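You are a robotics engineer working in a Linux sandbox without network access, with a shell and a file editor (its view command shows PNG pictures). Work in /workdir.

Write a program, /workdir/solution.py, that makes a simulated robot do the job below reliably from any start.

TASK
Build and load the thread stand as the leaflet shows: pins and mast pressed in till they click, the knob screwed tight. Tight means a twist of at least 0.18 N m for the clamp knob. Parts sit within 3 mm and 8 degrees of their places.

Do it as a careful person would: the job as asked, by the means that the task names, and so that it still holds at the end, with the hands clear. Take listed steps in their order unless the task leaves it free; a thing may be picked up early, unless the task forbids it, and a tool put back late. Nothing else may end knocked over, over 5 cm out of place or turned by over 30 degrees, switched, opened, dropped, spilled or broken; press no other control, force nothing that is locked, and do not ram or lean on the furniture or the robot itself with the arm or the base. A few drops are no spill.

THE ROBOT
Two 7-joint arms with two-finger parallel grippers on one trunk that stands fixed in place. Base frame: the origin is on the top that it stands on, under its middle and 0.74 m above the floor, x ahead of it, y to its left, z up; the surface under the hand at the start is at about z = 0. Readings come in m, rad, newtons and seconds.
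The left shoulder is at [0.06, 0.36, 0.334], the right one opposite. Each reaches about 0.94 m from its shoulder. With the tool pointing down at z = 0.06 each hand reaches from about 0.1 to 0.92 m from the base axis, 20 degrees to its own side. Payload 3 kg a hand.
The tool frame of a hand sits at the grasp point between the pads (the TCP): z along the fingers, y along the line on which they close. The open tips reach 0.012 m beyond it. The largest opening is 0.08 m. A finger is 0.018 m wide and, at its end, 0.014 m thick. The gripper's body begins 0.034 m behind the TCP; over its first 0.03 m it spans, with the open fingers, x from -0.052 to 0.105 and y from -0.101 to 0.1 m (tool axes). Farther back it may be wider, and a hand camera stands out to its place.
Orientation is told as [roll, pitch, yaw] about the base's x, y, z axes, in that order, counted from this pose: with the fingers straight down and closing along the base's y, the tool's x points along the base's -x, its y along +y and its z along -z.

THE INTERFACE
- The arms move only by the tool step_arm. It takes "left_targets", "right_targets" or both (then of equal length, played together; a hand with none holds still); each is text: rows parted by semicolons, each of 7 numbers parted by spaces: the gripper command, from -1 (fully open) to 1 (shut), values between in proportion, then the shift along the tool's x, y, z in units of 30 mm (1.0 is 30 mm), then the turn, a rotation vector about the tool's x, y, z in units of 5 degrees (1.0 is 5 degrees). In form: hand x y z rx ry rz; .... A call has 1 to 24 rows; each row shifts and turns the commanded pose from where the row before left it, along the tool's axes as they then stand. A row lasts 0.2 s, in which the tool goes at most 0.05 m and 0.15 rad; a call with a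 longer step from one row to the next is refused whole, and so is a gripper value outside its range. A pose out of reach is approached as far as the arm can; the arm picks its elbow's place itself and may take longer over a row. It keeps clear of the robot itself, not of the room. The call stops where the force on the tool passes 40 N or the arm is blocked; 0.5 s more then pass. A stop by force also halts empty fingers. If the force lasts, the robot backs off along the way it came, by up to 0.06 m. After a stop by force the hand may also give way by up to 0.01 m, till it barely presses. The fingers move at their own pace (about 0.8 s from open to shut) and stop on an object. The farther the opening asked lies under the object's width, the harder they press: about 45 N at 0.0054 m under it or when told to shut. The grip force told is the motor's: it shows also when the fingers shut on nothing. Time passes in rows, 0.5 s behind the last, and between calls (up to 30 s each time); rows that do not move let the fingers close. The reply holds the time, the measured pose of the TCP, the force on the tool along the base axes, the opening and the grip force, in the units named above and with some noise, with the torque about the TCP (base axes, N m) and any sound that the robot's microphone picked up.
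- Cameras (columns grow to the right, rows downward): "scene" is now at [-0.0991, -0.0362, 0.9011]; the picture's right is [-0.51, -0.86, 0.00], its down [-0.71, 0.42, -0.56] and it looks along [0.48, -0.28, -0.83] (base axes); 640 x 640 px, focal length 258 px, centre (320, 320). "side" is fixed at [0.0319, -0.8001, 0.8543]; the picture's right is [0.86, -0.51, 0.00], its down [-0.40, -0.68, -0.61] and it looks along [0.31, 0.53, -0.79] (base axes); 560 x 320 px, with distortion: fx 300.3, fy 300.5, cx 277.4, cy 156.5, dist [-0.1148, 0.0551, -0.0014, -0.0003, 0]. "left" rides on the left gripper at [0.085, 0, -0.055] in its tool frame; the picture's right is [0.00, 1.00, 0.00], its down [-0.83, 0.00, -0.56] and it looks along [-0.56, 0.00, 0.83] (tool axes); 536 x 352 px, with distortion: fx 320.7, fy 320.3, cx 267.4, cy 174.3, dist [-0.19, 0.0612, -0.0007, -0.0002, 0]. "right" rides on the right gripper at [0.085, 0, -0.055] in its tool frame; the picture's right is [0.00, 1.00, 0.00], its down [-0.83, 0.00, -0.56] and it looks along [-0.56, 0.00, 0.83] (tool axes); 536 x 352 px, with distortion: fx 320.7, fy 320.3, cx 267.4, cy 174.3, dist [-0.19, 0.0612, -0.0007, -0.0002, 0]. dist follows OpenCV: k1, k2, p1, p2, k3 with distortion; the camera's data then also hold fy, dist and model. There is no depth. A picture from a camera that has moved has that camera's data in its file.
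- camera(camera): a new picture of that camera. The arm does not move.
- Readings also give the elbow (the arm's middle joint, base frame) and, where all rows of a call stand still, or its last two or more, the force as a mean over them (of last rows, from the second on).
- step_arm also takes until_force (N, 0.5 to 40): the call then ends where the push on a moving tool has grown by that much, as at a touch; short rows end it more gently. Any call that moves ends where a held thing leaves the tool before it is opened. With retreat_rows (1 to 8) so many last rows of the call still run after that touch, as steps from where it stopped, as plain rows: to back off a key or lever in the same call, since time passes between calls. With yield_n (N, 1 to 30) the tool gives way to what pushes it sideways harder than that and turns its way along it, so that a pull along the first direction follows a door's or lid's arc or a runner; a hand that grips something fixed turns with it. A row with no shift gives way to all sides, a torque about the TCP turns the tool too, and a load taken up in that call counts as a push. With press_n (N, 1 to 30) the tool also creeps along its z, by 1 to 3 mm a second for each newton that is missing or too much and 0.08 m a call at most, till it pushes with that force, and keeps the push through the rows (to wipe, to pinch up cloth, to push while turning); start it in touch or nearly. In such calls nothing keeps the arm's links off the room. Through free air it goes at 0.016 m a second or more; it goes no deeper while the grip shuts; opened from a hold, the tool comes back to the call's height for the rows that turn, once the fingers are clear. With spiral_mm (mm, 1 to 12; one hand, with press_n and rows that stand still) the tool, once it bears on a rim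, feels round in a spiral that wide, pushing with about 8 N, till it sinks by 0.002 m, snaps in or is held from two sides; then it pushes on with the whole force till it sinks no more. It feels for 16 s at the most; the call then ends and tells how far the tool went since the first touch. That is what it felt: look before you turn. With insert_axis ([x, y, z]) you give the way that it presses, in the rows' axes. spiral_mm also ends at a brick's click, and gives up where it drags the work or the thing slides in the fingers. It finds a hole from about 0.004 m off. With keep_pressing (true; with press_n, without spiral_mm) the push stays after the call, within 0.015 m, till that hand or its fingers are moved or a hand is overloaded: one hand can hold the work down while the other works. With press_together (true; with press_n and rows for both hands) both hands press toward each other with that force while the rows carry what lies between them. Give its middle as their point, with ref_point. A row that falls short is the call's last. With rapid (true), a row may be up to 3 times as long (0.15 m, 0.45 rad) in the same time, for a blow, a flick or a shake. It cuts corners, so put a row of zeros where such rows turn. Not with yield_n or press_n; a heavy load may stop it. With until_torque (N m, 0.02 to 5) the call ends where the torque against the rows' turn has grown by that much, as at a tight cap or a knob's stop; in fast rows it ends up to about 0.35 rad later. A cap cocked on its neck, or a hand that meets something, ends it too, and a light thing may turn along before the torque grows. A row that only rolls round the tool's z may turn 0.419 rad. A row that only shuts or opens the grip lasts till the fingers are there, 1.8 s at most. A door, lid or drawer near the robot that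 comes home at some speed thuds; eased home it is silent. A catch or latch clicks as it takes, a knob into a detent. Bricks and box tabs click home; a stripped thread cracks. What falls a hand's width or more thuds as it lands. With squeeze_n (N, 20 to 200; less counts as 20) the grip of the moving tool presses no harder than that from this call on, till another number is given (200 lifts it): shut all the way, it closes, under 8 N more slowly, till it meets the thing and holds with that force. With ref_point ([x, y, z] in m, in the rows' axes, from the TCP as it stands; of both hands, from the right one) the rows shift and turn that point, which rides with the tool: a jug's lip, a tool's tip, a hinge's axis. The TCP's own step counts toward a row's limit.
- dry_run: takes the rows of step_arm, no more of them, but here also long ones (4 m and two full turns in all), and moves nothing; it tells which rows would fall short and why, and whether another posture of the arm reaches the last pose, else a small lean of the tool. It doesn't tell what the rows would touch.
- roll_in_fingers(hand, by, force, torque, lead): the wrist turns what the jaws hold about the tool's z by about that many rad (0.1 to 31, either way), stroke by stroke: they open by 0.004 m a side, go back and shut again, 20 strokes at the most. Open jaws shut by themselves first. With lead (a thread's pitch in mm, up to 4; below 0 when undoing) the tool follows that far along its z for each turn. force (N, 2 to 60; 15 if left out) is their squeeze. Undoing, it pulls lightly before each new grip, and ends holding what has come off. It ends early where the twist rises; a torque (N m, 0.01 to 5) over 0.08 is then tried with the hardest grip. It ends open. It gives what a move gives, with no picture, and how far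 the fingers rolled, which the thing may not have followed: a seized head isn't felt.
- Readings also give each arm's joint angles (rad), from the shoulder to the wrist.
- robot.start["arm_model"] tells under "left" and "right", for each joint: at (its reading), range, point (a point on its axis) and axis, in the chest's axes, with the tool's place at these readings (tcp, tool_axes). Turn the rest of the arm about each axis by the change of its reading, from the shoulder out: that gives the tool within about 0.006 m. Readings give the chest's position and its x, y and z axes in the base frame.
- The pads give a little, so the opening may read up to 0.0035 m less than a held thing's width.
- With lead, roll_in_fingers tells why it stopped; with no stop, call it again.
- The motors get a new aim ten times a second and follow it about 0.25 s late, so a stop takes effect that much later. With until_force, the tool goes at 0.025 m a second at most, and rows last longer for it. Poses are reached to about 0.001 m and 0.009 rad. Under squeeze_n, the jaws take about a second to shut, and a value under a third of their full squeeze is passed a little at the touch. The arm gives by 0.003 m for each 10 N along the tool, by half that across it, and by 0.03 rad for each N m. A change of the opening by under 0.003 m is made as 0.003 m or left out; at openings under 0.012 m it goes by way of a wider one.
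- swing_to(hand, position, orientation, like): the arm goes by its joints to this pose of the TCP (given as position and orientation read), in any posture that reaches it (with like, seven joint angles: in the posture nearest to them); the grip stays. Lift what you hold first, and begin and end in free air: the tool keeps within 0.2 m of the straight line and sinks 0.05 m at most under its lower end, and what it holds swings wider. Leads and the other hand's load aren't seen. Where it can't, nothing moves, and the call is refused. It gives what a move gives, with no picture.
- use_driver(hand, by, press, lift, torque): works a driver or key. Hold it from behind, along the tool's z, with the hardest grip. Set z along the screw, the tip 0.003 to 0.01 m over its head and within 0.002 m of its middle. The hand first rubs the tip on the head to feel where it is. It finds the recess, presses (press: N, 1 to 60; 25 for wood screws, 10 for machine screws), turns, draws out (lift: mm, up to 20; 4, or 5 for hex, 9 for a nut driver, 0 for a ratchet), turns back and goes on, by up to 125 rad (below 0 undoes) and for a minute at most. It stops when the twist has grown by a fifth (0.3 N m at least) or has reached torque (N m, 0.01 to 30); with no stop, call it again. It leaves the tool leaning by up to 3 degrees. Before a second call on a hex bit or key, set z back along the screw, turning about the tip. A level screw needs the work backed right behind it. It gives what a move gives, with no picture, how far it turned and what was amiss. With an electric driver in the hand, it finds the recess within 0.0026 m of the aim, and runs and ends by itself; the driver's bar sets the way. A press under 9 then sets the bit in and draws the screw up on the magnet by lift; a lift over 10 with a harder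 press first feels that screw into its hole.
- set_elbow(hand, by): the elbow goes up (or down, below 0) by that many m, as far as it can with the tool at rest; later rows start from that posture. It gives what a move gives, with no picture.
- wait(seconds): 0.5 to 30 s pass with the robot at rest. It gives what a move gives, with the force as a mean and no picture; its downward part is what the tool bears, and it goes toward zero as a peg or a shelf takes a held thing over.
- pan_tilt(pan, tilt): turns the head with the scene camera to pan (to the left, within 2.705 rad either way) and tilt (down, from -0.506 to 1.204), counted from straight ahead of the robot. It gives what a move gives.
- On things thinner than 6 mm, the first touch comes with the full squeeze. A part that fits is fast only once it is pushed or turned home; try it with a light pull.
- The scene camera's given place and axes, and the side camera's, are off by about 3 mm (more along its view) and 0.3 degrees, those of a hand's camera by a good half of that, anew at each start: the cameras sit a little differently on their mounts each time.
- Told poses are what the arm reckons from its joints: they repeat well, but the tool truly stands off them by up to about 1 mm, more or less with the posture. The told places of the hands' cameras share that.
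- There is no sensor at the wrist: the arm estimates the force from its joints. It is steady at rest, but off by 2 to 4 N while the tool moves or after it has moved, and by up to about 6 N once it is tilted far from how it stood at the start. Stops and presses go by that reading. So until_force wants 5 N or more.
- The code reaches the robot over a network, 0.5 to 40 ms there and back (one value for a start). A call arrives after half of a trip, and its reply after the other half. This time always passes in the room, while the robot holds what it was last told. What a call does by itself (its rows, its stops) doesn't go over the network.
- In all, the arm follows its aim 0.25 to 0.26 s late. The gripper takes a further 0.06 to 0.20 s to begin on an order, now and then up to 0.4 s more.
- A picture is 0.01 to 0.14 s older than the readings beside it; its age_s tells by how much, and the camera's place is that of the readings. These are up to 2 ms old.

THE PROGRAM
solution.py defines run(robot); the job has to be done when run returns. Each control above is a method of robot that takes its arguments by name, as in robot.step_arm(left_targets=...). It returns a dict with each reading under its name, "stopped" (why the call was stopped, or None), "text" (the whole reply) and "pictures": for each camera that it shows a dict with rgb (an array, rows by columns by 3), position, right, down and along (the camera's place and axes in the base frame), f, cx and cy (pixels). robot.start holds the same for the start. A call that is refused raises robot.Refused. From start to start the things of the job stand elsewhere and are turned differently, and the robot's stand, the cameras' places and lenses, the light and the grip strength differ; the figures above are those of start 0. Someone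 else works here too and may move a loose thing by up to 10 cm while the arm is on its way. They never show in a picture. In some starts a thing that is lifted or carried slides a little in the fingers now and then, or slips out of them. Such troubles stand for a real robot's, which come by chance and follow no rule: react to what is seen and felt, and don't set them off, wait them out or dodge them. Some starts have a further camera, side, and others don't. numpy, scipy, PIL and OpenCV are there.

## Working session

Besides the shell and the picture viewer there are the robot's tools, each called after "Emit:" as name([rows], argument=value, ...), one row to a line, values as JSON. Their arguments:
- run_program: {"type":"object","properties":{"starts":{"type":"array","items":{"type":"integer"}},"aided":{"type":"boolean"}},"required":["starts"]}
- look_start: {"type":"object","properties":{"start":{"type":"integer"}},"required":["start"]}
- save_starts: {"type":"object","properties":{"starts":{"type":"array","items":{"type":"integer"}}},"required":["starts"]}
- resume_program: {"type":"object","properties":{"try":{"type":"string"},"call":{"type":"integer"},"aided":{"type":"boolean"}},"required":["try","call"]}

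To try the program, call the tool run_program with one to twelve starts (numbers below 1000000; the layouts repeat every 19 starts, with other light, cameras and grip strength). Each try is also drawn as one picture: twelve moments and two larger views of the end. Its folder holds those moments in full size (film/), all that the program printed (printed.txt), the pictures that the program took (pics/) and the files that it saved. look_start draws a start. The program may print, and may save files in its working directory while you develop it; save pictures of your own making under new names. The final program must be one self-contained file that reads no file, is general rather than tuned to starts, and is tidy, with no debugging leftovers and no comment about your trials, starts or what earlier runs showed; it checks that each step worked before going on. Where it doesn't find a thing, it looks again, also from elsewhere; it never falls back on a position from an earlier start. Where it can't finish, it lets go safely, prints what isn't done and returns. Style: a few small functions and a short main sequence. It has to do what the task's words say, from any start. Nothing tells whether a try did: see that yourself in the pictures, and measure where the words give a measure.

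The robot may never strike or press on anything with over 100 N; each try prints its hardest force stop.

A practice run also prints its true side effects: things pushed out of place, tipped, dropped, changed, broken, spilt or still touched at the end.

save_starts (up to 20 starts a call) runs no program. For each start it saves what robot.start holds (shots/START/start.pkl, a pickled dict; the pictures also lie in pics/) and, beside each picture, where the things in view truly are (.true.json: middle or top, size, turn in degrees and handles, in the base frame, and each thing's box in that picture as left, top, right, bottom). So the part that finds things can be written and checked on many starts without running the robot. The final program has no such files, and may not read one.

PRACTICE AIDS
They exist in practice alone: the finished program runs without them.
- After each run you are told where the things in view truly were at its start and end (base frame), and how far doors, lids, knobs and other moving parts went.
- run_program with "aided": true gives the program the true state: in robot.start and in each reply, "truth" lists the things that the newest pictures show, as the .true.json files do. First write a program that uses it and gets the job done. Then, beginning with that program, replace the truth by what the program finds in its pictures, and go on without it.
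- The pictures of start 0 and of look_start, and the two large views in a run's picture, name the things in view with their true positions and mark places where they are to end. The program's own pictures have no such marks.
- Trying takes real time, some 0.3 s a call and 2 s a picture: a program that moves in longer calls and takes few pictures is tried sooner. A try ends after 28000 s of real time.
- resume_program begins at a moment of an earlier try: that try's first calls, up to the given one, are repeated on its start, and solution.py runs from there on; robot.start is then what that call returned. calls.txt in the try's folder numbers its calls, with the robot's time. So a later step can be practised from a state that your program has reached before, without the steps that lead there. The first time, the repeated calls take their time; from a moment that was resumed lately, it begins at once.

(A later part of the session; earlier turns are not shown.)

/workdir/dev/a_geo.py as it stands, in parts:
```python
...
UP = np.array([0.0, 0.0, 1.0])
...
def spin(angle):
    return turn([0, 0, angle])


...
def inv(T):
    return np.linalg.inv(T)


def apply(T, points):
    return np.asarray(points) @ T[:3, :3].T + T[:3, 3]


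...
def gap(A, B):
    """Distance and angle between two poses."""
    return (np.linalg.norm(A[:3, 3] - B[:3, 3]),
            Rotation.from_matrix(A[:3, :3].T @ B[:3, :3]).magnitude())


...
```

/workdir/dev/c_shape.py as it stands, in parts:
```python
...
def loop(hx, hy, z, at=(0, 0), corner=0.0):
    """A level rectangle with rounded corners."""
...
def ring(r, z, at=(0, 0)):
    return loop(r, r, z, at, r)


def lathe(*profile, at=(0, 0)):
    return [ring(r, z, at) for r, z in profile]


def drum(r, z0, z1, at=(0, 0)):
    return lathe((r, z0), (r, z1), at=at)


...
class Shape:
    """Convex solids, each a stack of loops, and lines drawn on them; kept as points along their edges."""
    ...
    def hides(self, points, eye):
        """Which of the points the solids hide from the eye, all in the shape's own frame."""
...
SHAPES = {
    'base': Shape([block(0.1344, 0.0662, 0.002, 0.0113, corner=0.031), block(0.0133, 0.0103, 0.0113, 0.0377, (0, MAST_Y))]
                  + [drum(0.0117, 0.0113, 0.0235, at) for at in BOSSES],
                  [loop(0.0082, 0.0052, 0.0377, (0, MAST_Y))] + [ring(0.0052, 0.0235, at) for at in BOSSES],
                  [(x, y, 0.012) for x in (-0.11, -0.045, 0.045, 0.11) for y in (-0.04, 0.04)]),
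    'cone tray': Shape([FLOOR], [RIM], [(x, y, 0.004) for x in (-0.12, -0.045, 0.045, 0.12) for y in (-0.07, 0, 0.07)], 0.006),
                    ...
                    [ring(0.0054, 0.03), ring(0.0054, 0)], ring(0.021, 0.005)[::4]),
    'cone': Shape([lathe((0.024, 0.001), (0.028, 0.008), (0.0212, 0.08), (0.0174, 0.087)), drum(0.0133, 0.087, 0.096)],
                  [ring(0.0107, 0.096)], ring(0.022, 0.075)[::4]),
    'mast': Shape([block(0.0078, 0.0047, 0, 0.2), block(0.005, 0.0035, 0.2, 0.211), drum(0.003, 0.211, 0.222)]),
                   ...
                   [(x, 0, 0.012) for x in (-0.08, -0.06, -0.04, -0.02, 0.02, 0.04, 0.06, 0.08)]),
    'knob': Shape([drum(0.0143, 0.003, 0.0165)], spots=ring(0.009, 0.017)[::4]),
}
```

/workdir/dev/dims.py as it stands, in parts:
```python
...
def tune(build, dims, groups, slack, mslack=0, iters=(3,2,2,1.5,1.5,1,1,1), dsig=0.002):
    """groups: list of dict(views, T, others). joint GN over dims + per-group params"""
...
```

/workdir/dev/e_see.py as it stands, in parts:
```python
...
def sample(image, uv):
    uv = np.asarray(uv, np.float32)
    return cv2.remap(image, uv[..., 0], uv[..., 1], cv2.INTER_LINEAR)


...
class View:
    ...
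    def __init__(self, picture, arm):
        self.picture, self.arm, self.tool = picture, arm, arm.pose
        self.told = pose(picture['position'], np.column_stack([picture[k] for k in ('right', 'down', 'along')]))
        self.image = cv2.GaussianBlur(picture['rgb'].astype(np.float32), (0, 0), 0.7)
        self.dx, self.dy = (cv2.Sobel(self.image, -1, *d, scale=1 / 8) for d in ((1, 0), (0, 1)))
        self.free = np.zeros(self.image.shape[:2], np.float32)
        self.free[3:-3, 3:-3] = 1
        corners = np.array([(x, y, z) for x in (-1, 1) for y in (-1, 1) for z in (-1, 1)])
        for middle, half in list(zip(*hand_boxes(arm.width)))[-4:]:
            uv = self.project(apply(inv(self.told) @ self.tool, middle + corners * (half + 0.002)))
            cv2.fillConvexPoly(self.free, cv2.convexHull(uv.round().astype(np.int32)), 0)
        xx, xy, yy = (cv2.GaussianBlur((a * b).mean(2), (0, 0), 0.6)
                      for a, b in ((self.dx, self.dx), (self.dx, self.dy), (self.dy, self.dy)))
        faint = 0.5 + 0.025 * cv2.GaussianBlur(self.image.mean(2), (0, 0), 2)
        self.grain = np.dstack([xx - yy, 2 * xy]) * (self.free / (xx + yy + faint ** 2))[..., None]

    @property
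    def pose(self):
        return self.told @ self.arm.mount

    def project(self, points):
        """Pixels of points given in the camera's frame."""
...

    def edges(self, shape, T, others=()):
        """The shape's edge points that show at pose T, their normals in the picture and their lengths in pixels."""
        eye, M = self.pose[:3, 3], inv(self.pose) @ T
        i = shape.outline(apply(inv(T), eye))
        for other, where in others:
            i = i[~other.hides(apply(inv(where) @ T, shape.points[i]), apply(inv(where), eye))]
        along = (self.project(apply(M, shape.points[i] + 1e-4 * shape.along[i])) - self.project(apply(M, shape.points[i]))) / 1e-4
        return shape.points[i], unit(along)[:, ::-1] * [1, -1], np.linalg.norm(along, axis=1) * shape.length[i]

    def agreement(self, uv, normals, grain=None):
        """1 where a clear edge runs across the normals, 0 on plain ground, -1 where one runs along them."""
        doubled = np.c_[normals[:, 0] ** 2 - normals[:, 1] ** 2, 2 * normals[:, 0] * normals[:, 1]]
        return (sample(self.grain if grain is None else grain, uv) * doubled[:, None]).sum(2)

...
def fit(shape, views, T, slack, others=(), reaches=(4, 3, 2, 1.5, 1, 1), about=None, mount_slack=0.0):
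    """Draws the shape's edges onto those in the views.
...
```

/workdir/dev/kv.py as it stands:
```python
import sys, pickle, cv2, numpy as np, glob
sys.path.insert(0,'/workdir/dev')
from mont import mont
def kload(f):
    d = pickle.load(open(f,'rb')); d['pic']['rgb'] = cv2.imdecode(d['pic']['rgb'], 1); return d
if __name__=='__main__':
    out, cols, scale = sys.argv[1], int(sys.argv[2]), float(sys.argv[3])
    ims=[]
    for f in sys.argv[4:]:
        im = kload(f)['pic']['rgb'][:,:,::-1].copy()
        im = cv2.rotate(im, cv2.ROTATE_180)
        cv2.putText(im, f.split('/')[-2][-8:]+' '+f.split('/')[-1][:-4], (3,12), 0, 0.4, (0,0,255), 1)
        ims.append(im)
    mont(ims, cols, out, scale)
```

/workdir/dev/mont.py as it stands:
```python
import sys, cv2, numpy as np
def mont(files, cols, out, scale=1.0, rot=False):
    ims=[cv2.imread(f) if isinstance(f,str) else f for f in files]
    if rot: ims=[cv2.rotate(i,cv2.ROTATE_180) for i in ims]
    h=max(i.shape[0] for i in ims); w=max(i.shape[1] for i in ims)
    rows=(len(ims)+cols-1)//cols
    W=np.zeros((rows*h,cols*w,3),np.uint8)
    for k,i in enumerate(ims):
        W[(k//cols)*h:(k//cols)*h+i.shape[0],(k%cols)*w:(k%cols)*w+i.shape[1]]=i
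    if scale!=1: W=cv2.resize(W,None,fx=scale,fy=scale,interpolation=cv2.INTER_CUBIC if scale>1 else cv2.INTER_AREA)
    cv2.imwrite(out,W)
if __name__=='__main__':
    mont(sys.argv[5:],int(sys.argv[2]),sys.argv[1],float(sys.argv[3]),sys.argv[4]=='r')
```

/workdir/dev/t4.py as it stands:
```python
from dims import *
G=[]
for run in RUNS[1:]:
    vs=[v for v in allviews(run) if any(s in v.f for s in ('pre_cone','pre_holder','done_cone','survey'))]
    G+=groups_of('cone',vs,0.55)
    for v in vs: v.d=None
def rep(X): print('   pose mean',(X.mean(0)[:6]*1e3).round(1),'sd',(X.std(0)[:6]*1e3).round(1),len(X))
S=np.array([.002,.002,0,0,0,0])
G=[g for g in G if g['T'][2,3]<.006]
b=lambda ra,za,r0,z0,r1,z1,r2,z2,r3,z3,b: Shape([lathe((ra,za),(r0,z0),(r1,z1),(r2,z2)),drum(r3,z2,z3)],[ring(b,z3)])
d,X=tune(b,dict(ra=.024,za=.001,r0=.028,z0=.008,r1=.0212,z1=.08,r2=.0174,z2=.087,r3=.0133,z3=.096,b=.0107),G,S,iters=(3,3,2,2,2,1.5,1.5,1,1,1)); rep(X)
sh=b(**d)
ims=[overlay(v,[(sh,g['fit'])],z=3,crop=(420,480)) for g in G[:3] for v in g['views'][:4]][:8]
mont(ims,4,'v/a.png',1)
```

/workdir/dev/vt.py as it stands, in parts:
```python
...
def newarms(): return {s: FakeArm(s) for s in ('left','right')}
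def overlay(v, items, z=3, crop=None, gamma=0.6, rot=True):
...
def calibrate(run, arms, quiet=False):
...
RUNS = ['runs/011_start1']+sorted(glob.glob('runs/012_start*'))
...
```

View /workdir/v/a.png

```text
read_image /workdir/v/a.png failed: ret.returncode=1, ret.stderr=b'convert: the picture is 6432x2112 pixels; each side may be at most 4096\n'
```

```bash
cd /workdir && python3 - <<'EOF'
s=open('dev/t4.py').read()
i=s.index("b=lambda")
s=s[:i]+'''b=lambda ra,r0,z0,r1,z1,r2,b: Shape([lathe((ra,.001),(r0,z0),(r1,z1),(r2,.088)),drum(.0133,.088,.096)],[ring(b,.096)])
d,X=tune(b,dict(ra=.024,r0=.028,z0=.008,r1=.0212,z1=.08,r2=.0174,b=.0107),G,S,iters=(1.5,1.5,1,1,1),dsig=.0003); rep(X)
sh=b(**d)
ims=[overlay(v,[(sh,g['fit'])],z=4,crop=(440,500)) for g in G[:3] for v in g['views'][:4]]
mont([i for i in ims if i.shape[0]==500][:8],4,'v/a.png',1)
'''
open('dev/t4.py','w').write(s)
EOF
python3 dev/t4.py
```

```text
score 0.421 {'ra': 0.0245, 'r0': 0.0277, 'z0': 0.011, 'r1': 0.021, 'z1': 0.0813, 'r2': 0.0178, 'b': 0.0115}
   pose mean [-0.2 -0.2  0.   0.   0.   0. ] sd [0.4 0.4 0.  0.  0.  0. ] 18
```

View /workdir/v/a.png

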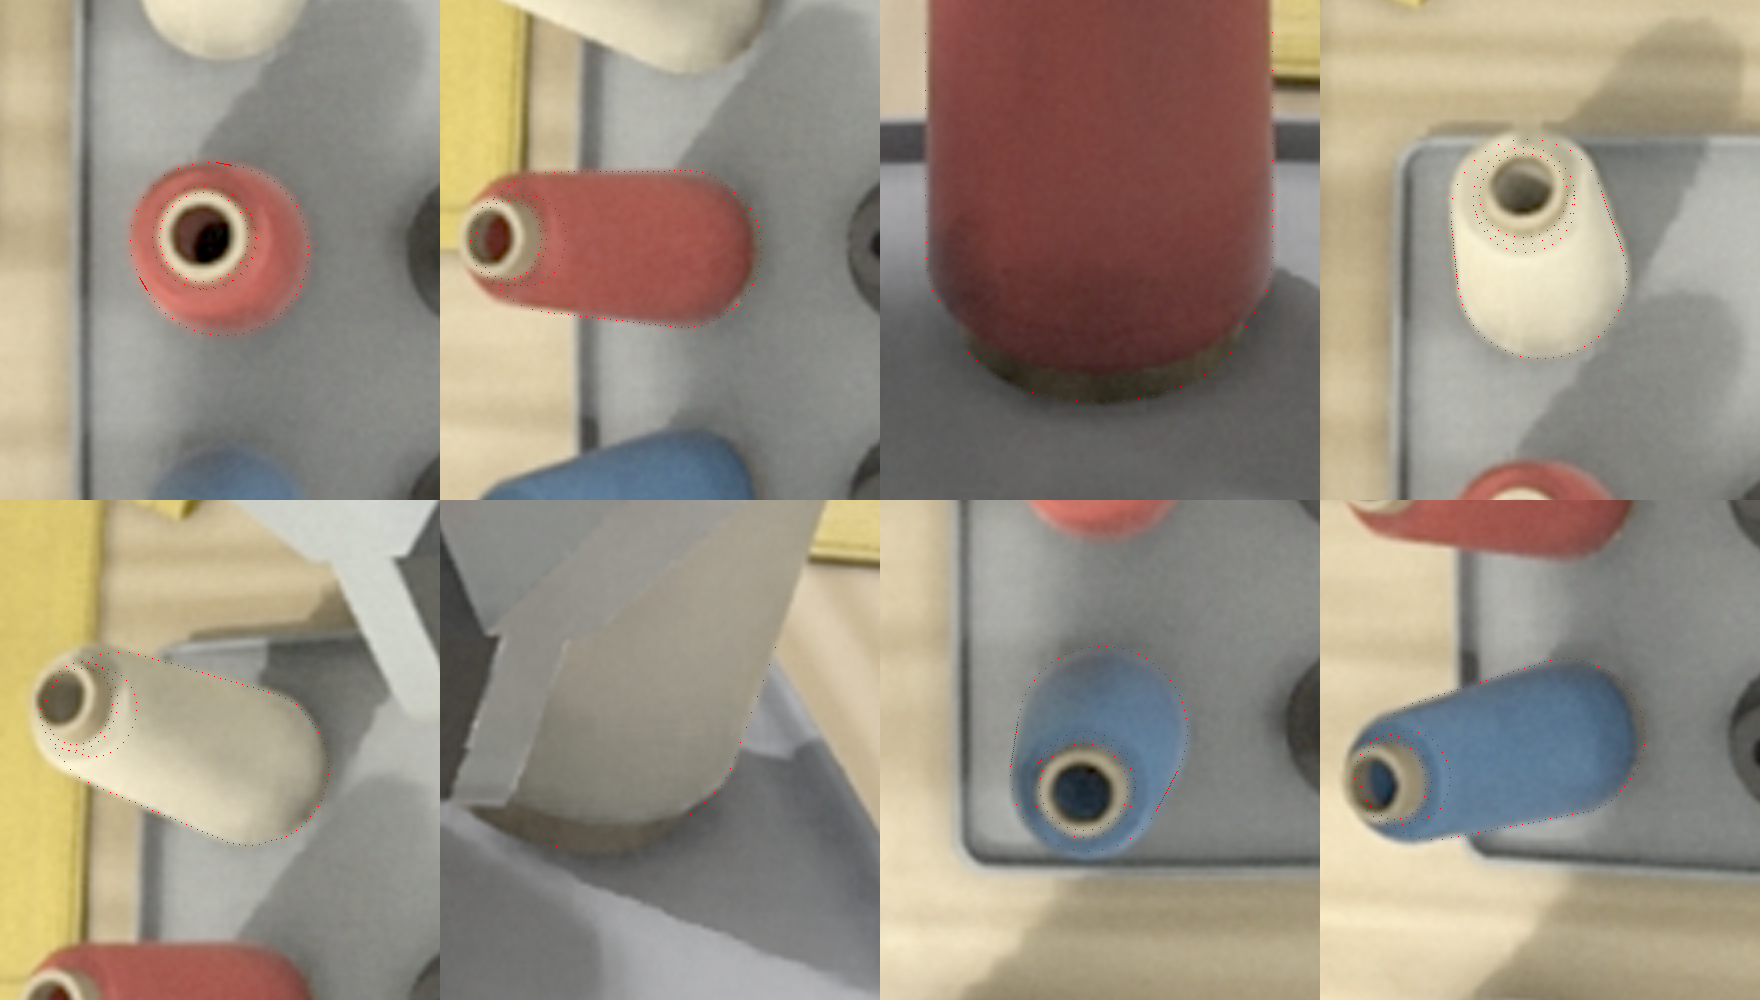

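```bash
cd /workdir && python3 - <<'EOF'
s=open('dev/c_shape.py').read()
s=s.replace("""[lathe((0.024, 0.001), (0.028, 0.008), (0.0212, 0.08), (0.0174, 0.087)), drum(0.0133, 0.087, 0.096)],
                  [ring(0.0107, 0.096)], ring(0.022, 0.075)[::4]),""","""[lathe((0.0245, 0), (0.0277, 0.011), (0.021, 0.0813), (0.018, 0.0865), (0.0133, 0.0885)),
                   drum(0.0133, 0.0885, 0.096)], [ring(0.011, 0.096)], ring(0.0225, 0.07)[::4]),""")
s=s.replace("""spots=ring(0.009, 0.017)[::4]),
""","""spots=ring(0.009, 0.017)[::4]),
    'leaflet': Shape([[loop(0.001, 0.21, 0), loop(0.001, 0.21, 0.265, (0.193, 0))]], pitch=0.01,
                     spots=[(0.005, y, 0.01) for y in np.linspace(-0.19, 0.19, 9)]),
""")
open('dev/c_shape.py','w').write(s)
s=open('dev/e_see.py').read()
s=s.replace("""(self.free / (xx + yy + faint ** 2))[..., None]
""","""(self.free / (xx + yy + faint ** 2))[..., None]
        self.haze = 1.5 * cv2.GaussianBlur(self.grain, (0, 0), 2.5)
        red, green, blue = np.log(cv2.GaussianBlur(self.image, (0, 0), 1) + 2).transpose(2, 0, 1)
        self.tint = np.dstack([red - green, blue - green, green - np.median(green)])
""")
s=s.replace("    def agreement(self, uv, normals, grain=None):","    def agreement(self, uv, normals, hazy=False):").replace("self.grain if grain is None else grain","self.haze if hazy else self.grain")
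s+='''

TINTS = {  # log of red to green, of blue to green, of brightness to the table's; and how much each varies
    'base': ((-0.15, -0.11, -0.42), (0.08, 0.1, 0.45)), 'leaflet': ((0.04, -0.1, 0.2), (0.08, 0.1, 0.4)),
    'cone tray': ((0.03, -0.03, -0.2), (0.08, 0.09, 0.5)), 'pin tray': ((0.03, -0.03, -0.2), (0.08, 0.09, 0.5)),
    'holder': ((0.06, -0.06, -1.3), (0.14, 0.14, 0.45)), 'knob': ((0.05, -0.05, -1.0), (0.12, 0.12, 0.4)),
    'guide': ((0.05, -0.1, 0.5), (0.08, 0.11, 0.25)), 'red cone': ((0.8, -0.18, -0.84), (0.3, 0.2, 0.6)),
    'cream cone': ((0.1, -0.21, 0.15), (0.08, 0.11, 0.35)), 'blue cone': ((-0.27, 0.22, -0.54), (0.15, 0.17, 0.6))}


def colour_match(thing, views, R, places):
    """How well, from 0 to 1, the colours in the views fit the thing at each of the places."""
    if thing.name not in TINTS:
        return np.ones(len(places))
    (usual, spread), total, shown = TINTS[thing.name], 0, 0.5
    for view in views:
        spots = thing.shape.spots[~thing.shape.hides(thing.shape.spots, (view.pose[:3, 3] - places.mean(0)) @ R)]
        if len(spots):
            uv = view.project(apply(inv(view.pose), (spots @ R.T)[:, None] + places))
            free = sample(view.free, uv)
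            total += (free * np.exp(-(((sample(view.tint, uv) - usual) / spread) ** 2).sum(2) / 4)).sum(0)
            shown += free.sum(0)
    return total / shown + np.zeros(len(places))


def edge_match(shape, views, R, places, hazy):
    """How well, from -1 to 1, the edges in the views fit the shape at each of the places, which lie close together."""
    total, shown, most = 0, 1e-9, 0
    for view in views:
        points, normals, lengths = view.edges(shape, pose(places.mean(0), R))
        if len(points):
            some = np.searchsorted(np.cumsum(lengths), (np.arange(64) + 0.5) / 64 * lengths.sum())
            uv = view.project(apply(inv(view.pose), (points[some] @ R.T)[:, None] + places))
            total += view.agreement(uv, normals[some], hazy).sum(0)
            shown += sample(view.free, uv).sum(0)
    return total / (shown + 32) + np.zeros(len(places))


def candidates(thing, views, rotations, places, count):
    """The likeliest poses of a thing that rests on one of the places, well apart from each other."""
    big, found = thing.shape.radius > 0.08, []
    tiles = np.unique(np.floor(places[:, :2] / (0.16 if big else 0.05)), axis=0, return_inverse=True)[1].ravel()
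    for tile in range(tiles.max() + 1):
        here = places[tiles == tile]
        facing = [view for view in views if view.faces(here.mean(0), 0.12)]
        for R in rotations if facing else ():
            at = here - R @ thing.shape.middle * [1, 1, 0] - (thing.shape.points @ R[2]).min() * UP
            colour = colour_match(thing, facing, R, at)
            at, colour = at[colour > 0.3], colour[colour > 0.3]
            if len(at):
                score = edge_match(thing.shape, facing, R, at, big) * colour ** 0.5
                found.append((score.max(), pose(at[score.argmax()], R)))
    best = []
    for _, T in sorted(found, key=lambda f: -f[0]):
        if len(best) < count and all(np.linalg.norm(apply(T - other, thing.shape.middle)) > 0.012 or
                                     big and gap(T, other)[1] > 0.2 for other in best):
            best.append(T)
    return best
'''
s=s.replace('''    def edges(self, shape''','''    def faces(self, point, margin):
        x, y, depth = apply(inv(self.pose), point)
        return abs(x) < depth + margin and abs(y) < 0.65 * depth + margin

    def edges(self, shape''')
s=s.replace("total, shown, most = 0, 1e-9, 0","total, shown = 0, 0")
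open('dev/e_see.py','w').write(s)
EOF
cat > dev/t6.py <<'EOF'
from vt import *
class Th:
    def __init__(s,name): s.name=name; s.kind='cone' if name.endswith(' cone') else name; s.shape=SHAPES[s.kind]
def grid(p):
    g=np.mgrid[0.1:0.56:p,-0.75:0.5:p].reshape(2,-1).T
    return np.c_[g,np.zeros(len(g))]
for run in RUNS[int(sys.argv[1]):int(sys.argv[2])]:
    arms=newarms(); vs,_=calibrate(run,arms,True); vs=[v for v in vs if 'survey' in v.f]
    truth={(t['name'],tuple(t['centre'])):(k,T) for v in vs for k,T,t in v.truth}
    print(run)
    for name,pitch,rots,z,cnt in [('base',.006,np.radians(np.arange(0,360,4)),0,3),('cone tray',.006,np.radians(np.arange(0,180,4)),0,4),('leaflet',.006,np.radians(np.arange(-12,13,3)),0,2),('guide',.005,np.radians(np.arange(0,360,4)),.008,4),
        ('holder',.003,[0],.003,5),('knob',.003,[0],.004,3),('red cone',.003,[0],.004,2),('cream cone',.003,[0],.004,3),('blue cone',.003,[0],.004,2),('pin',.002,[0],.004,6),('mast',.003,[0,np.pi/2],.004,3)]:
        th=Th(name); t0=time.time()
        c=candidates(th,vs,[spin(a) for a in rots],grid(pitch)+z*UP,cnt); t1=time.time()-t0
        out=[]
        for T in c:
            sl={'guide':[.01,.01,.01,.15,.15,.1],'mast':[.005,.005,0,.03,.03,.2],'pin':[.005,.005,.002,.02,.02,0]}.get(name,[.01,.01,.002,0,0,.1])
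            T2,sc,n,_=fit(th.shape,vs,T,sl,reaches=(5,4,3,2,1.5,1,1) if th.shape.radius>.08 else (2,1.5,1,1))
            col=colour_match(th,vs,T2[:3,:3],T2[None,:3,3])[0]
            d=min([np.linalg.norm((T2-TT)[:2,3])*1e3 for (nm,_),(k,TT) in truth.items() if k==th.kind and (name.split()[0] in nm or th.kind!='cone') or ('tray' in k and 'tray' in name)]+[999])
            out.append('%s%.2f/%.2f/%d(%.0f)'%('*' if d<5 else ' ',sc,col,n,d))
        print('  %-11s %.1fs'%(name,t1),' '.join(out))
EOF
python3 dev/t6.py 0 3
```

```text
runs/011_start1
  base        12.3s *0.72/0.81/4103(1) *0.48/0.81/4085(1) *0.58/0.81/4110(0)
  cone tray   8.1s *0.60/0.85/3308(2) *0.54/0.85/3307(2) *0.57/0.76/3370(4) *0.58/0.75/3384(3)
  leaflet     1.8s  0.23/0.33/2238(361)  0.22/0.52/2644(319)
  guide       12.0s *0.70/0.86/1849(2)  0.55/0.86/1589(11)  0.49/0.70/912(527)  0.27/0.50/1011(541)
  holder      0.4s *0.70/0.86/920(1) *0.69/0.85/928(0) *0.67/0.85/736(1)  0.24/0.37/625(308)  0.22/0.46/443(567)
  knob        0.4s *0.64/0.89/171(1)  0.36/0.73/262(90)  0.28/0.54/306(218)
  red cone    0.3s *0.54/0.79/643(1)  0.25/0.23/187(418)
  cream cone  1.1s *0.53/0.85/607(1)  0.24/0.74/295(551)  0.28/0.58/347(446)
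  blue cone   0.4s *0.52/0.56/647(1)  0.43/0.52/95(545)
  pin         2.0s *0.50/1.00/313(1) *0.47/1.00/305(1)  0.49/1.00/151(626) *0.44/1.00/310(1)  0.48/1.00/60(167)  0.29/1.00/132(246)
  mast        1.6s  0.23/1.00/628(155)  0.19/1.00/634(231)  0.14/1.00/466(570)
runs/012_start100
  base        12.2s *0.72/0.80/3445(1) *0.45/0.80/3521(1) *0.51/0.80/3428(2)
  cone tray   7.9s *0.57/0.71/3888(2) *0.51/0.72/3260(2) *0.45/0.75/3293(3) *0.49/0.73/3850(2)
  leaflet     1.9s  0.28/0.39/2757(307)  0.29/0.33/2187(369)
  guide       12.2s *0.78/0.87/2071(1)  0.53/0.72/2294(17)  0.59/0.87/2052(11)  0.50/0.81/2222(29)
  holder      0.4s *0.74/0.85/790(1) *0.73/0.84/800(0) *0.71/0.85/786(1)  0.19/0.40/729(388)  0.16/0.69/744(16)
  knob        0.4s *0.67/0.84/285(0)  0.37/0.78/254(372)  0.52/0.62/101(169)
  red cone    0.3s *0.55/0.68/637(0)  0.21/0.30/228(481)
  cream cone  1.1s *0.52/0.80/667(1)  0.26/0.56/337(523)  0.31/0.58/256(367)
  blue cone   0.4s *0.50/0.62/661(2)  0.44/0.51/102(597)
  pin         2.0s *0.46/1.00/307(1) *0.47/1.00/289(0)  0.28/1.00/263(193)  0.43/1.00/206(89)  0.28/1.00/278(263)  0.35/1.00/253(118)
  mast        1.6s *0.51/1.00/948(0)  0.37/1.00/783(25)  0.14/1.00/477(259)
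runs/012_start101
  base        10.0s *0.67/0.88/3817(0) *0.46/0.88/3834(0)  0.33/0.67/3452(84)
  cone tray   6.6s *0.63/0.78/3441(1) *0.63/0.78/3441(1) *0.59/0.81/3340(0) *0.54/0.81/3333(1)
  leaflet     1.2s  0.23/0.41/2357(444)  0.24/0.40/2759(323)
  guide       8.1s *0.70/0.89/2076(1) *0.59/0.89/1781(0)  0.49/0.82/1710(30) *0.33/0.85/2084(1)
  holder      0.4s *0.65/0.89/809(1) *0.66/0.79/917(1) *0.65/0.79/924(1)  0.30/0.39/316(405)  0.17/0.36/936(134)
  knob        0.5s *0.62/0.92/181(1)  0.35/0.76/263(90)  0.49/0.45/102(173)
  red cone    0.3s *0.53/0.79/635(1)  0.23/0.31/298(435)
  cream cone  1.0s *0.47/0.87/613(0)  0.21/0.83/374(717)  0.21/0.89/458(321)
  blue cone   0.2s *0.49/0.70/655(1)  0.19/0.35/647(30)
  pin         2.0s *0.53/1.00/317(2) *0.46/1.00/303(2) *0.43/1.00/306(1)  0.42/1.00/212(76)  0.48/1.00/59(351)  0.42/1.00/149(630)
  mast        1.6s  0.26/1.00/617(152)  0.20/1.00/470(565)  0.23/1.00/405(173)
```

```bash
cd /workdir && cat > dev/t7.py <<'EOF'
from vt import *
ims=[]
for run in RUNS[1:3]+RUNS[5:6]:
    arms=newarms(); vs,_=calibrate(run,arms,True)
    L=[(T,t) for v in vs for k,T,t in v.truth if k=='leaflet'][0]; print(L[1])
    for v in [v for v in vs if 'survey' in v.f][1::2]:
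        ims.append(overlay(v,[(SHAPES['leaflet'],L[0])],z=2)[:260])
        uv=v.project(apply(inv(v.pose)@L[0],SHAPES['leaflet'].spots)); print(sample(v.tint,uv[None])[0][sample(v.free,uv[None])[0]>.9].round(2).tolist()[:4])
mont(ims,2,'v/a.png',0.85)
EOF
python3 dev/t7.py
```

```text
{'name': 'thread stand leaflet', 'centre': [0.591, -0.055, 0.133], 'size': [0.42, 0.193, 0.265], 'yaw': -90.0, 'tilt': 0, 'foot_top_z': [0.0, 0.265]}
[[0.019999999552965164, -0.14000000059604645, 0.1899999976158142], [0.029999999329447746, -0.15000000596046448, 0.15000000596046448], [0.029999999329447746, -0.1599999964237213, 0.11999999731779099], [0.029999999329447746, -0.14000000059604645, 0.17000000178813934]]
[[-0.0, 0.019999999552965164, -0.07999999821186066], [0.019999999552965164, -0.03999999910593033, 0.10999999940395355], [0.019999999552965164, -0.03999999910593033, 0.03999999910593033], [0.009999999776482582, -0.05000000074505806, 0.029999999329447746]]
{'name': 'thread stand leaflet', 'centre': [0.583, -0.056, 0.133], 'size': [0.42, 0.193, 0.265], 'yaw': -91.0, 'tilt': 0, 'foot_top_z': [0.0, 0.265]}
[[0.09000000357627869, -0.15000000596046448, 0.25999999046325684], [0.10999999940395355, -0.1899999976158142, 0.20000000298023224], [0.10000000149011612, -0.1899999976158142, 0.2199999988079071], [0.10000000149011612, -0.18000000715255737, 0.2199999988079071]]
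[[0.07999999821186066, -0.14000000059604645, 0.2800000011920929], [0.07999999821186066, -0.14000000059604645, 0.23999999463558197], [0.10000000149011612, -0.1599999964237213, 0.10999999940395355], [0.10000000149011612, -0.17000000178813934, 0.03999999910593033]]
{'name': 'thread stand leaflet', 'centre': [0.603, -0.314, 0.133], 'size': [0.42, 0.193, 0.265], 'yaw': -91.0, 'tilt': 0, 'foot_top_z': [0.0, 0.265]}
[[0.07000000029802322, -0.12999999523162842, 0.25999999046325684], [0.07000000029802322, -0.11999999731779099, 0.44999998807907104]]
[[0.12999999523162842, -0.1899999976158142, 0.3799999952316284], [0.12999999523162842, -0.18000000715255737, 0.4300000071525574], [0.11999999731779099, -0.18000000715255737, 0.4699999988079071], [0.12999999523162842, -0.18000000715255737, 0.4399999976158142]]
```

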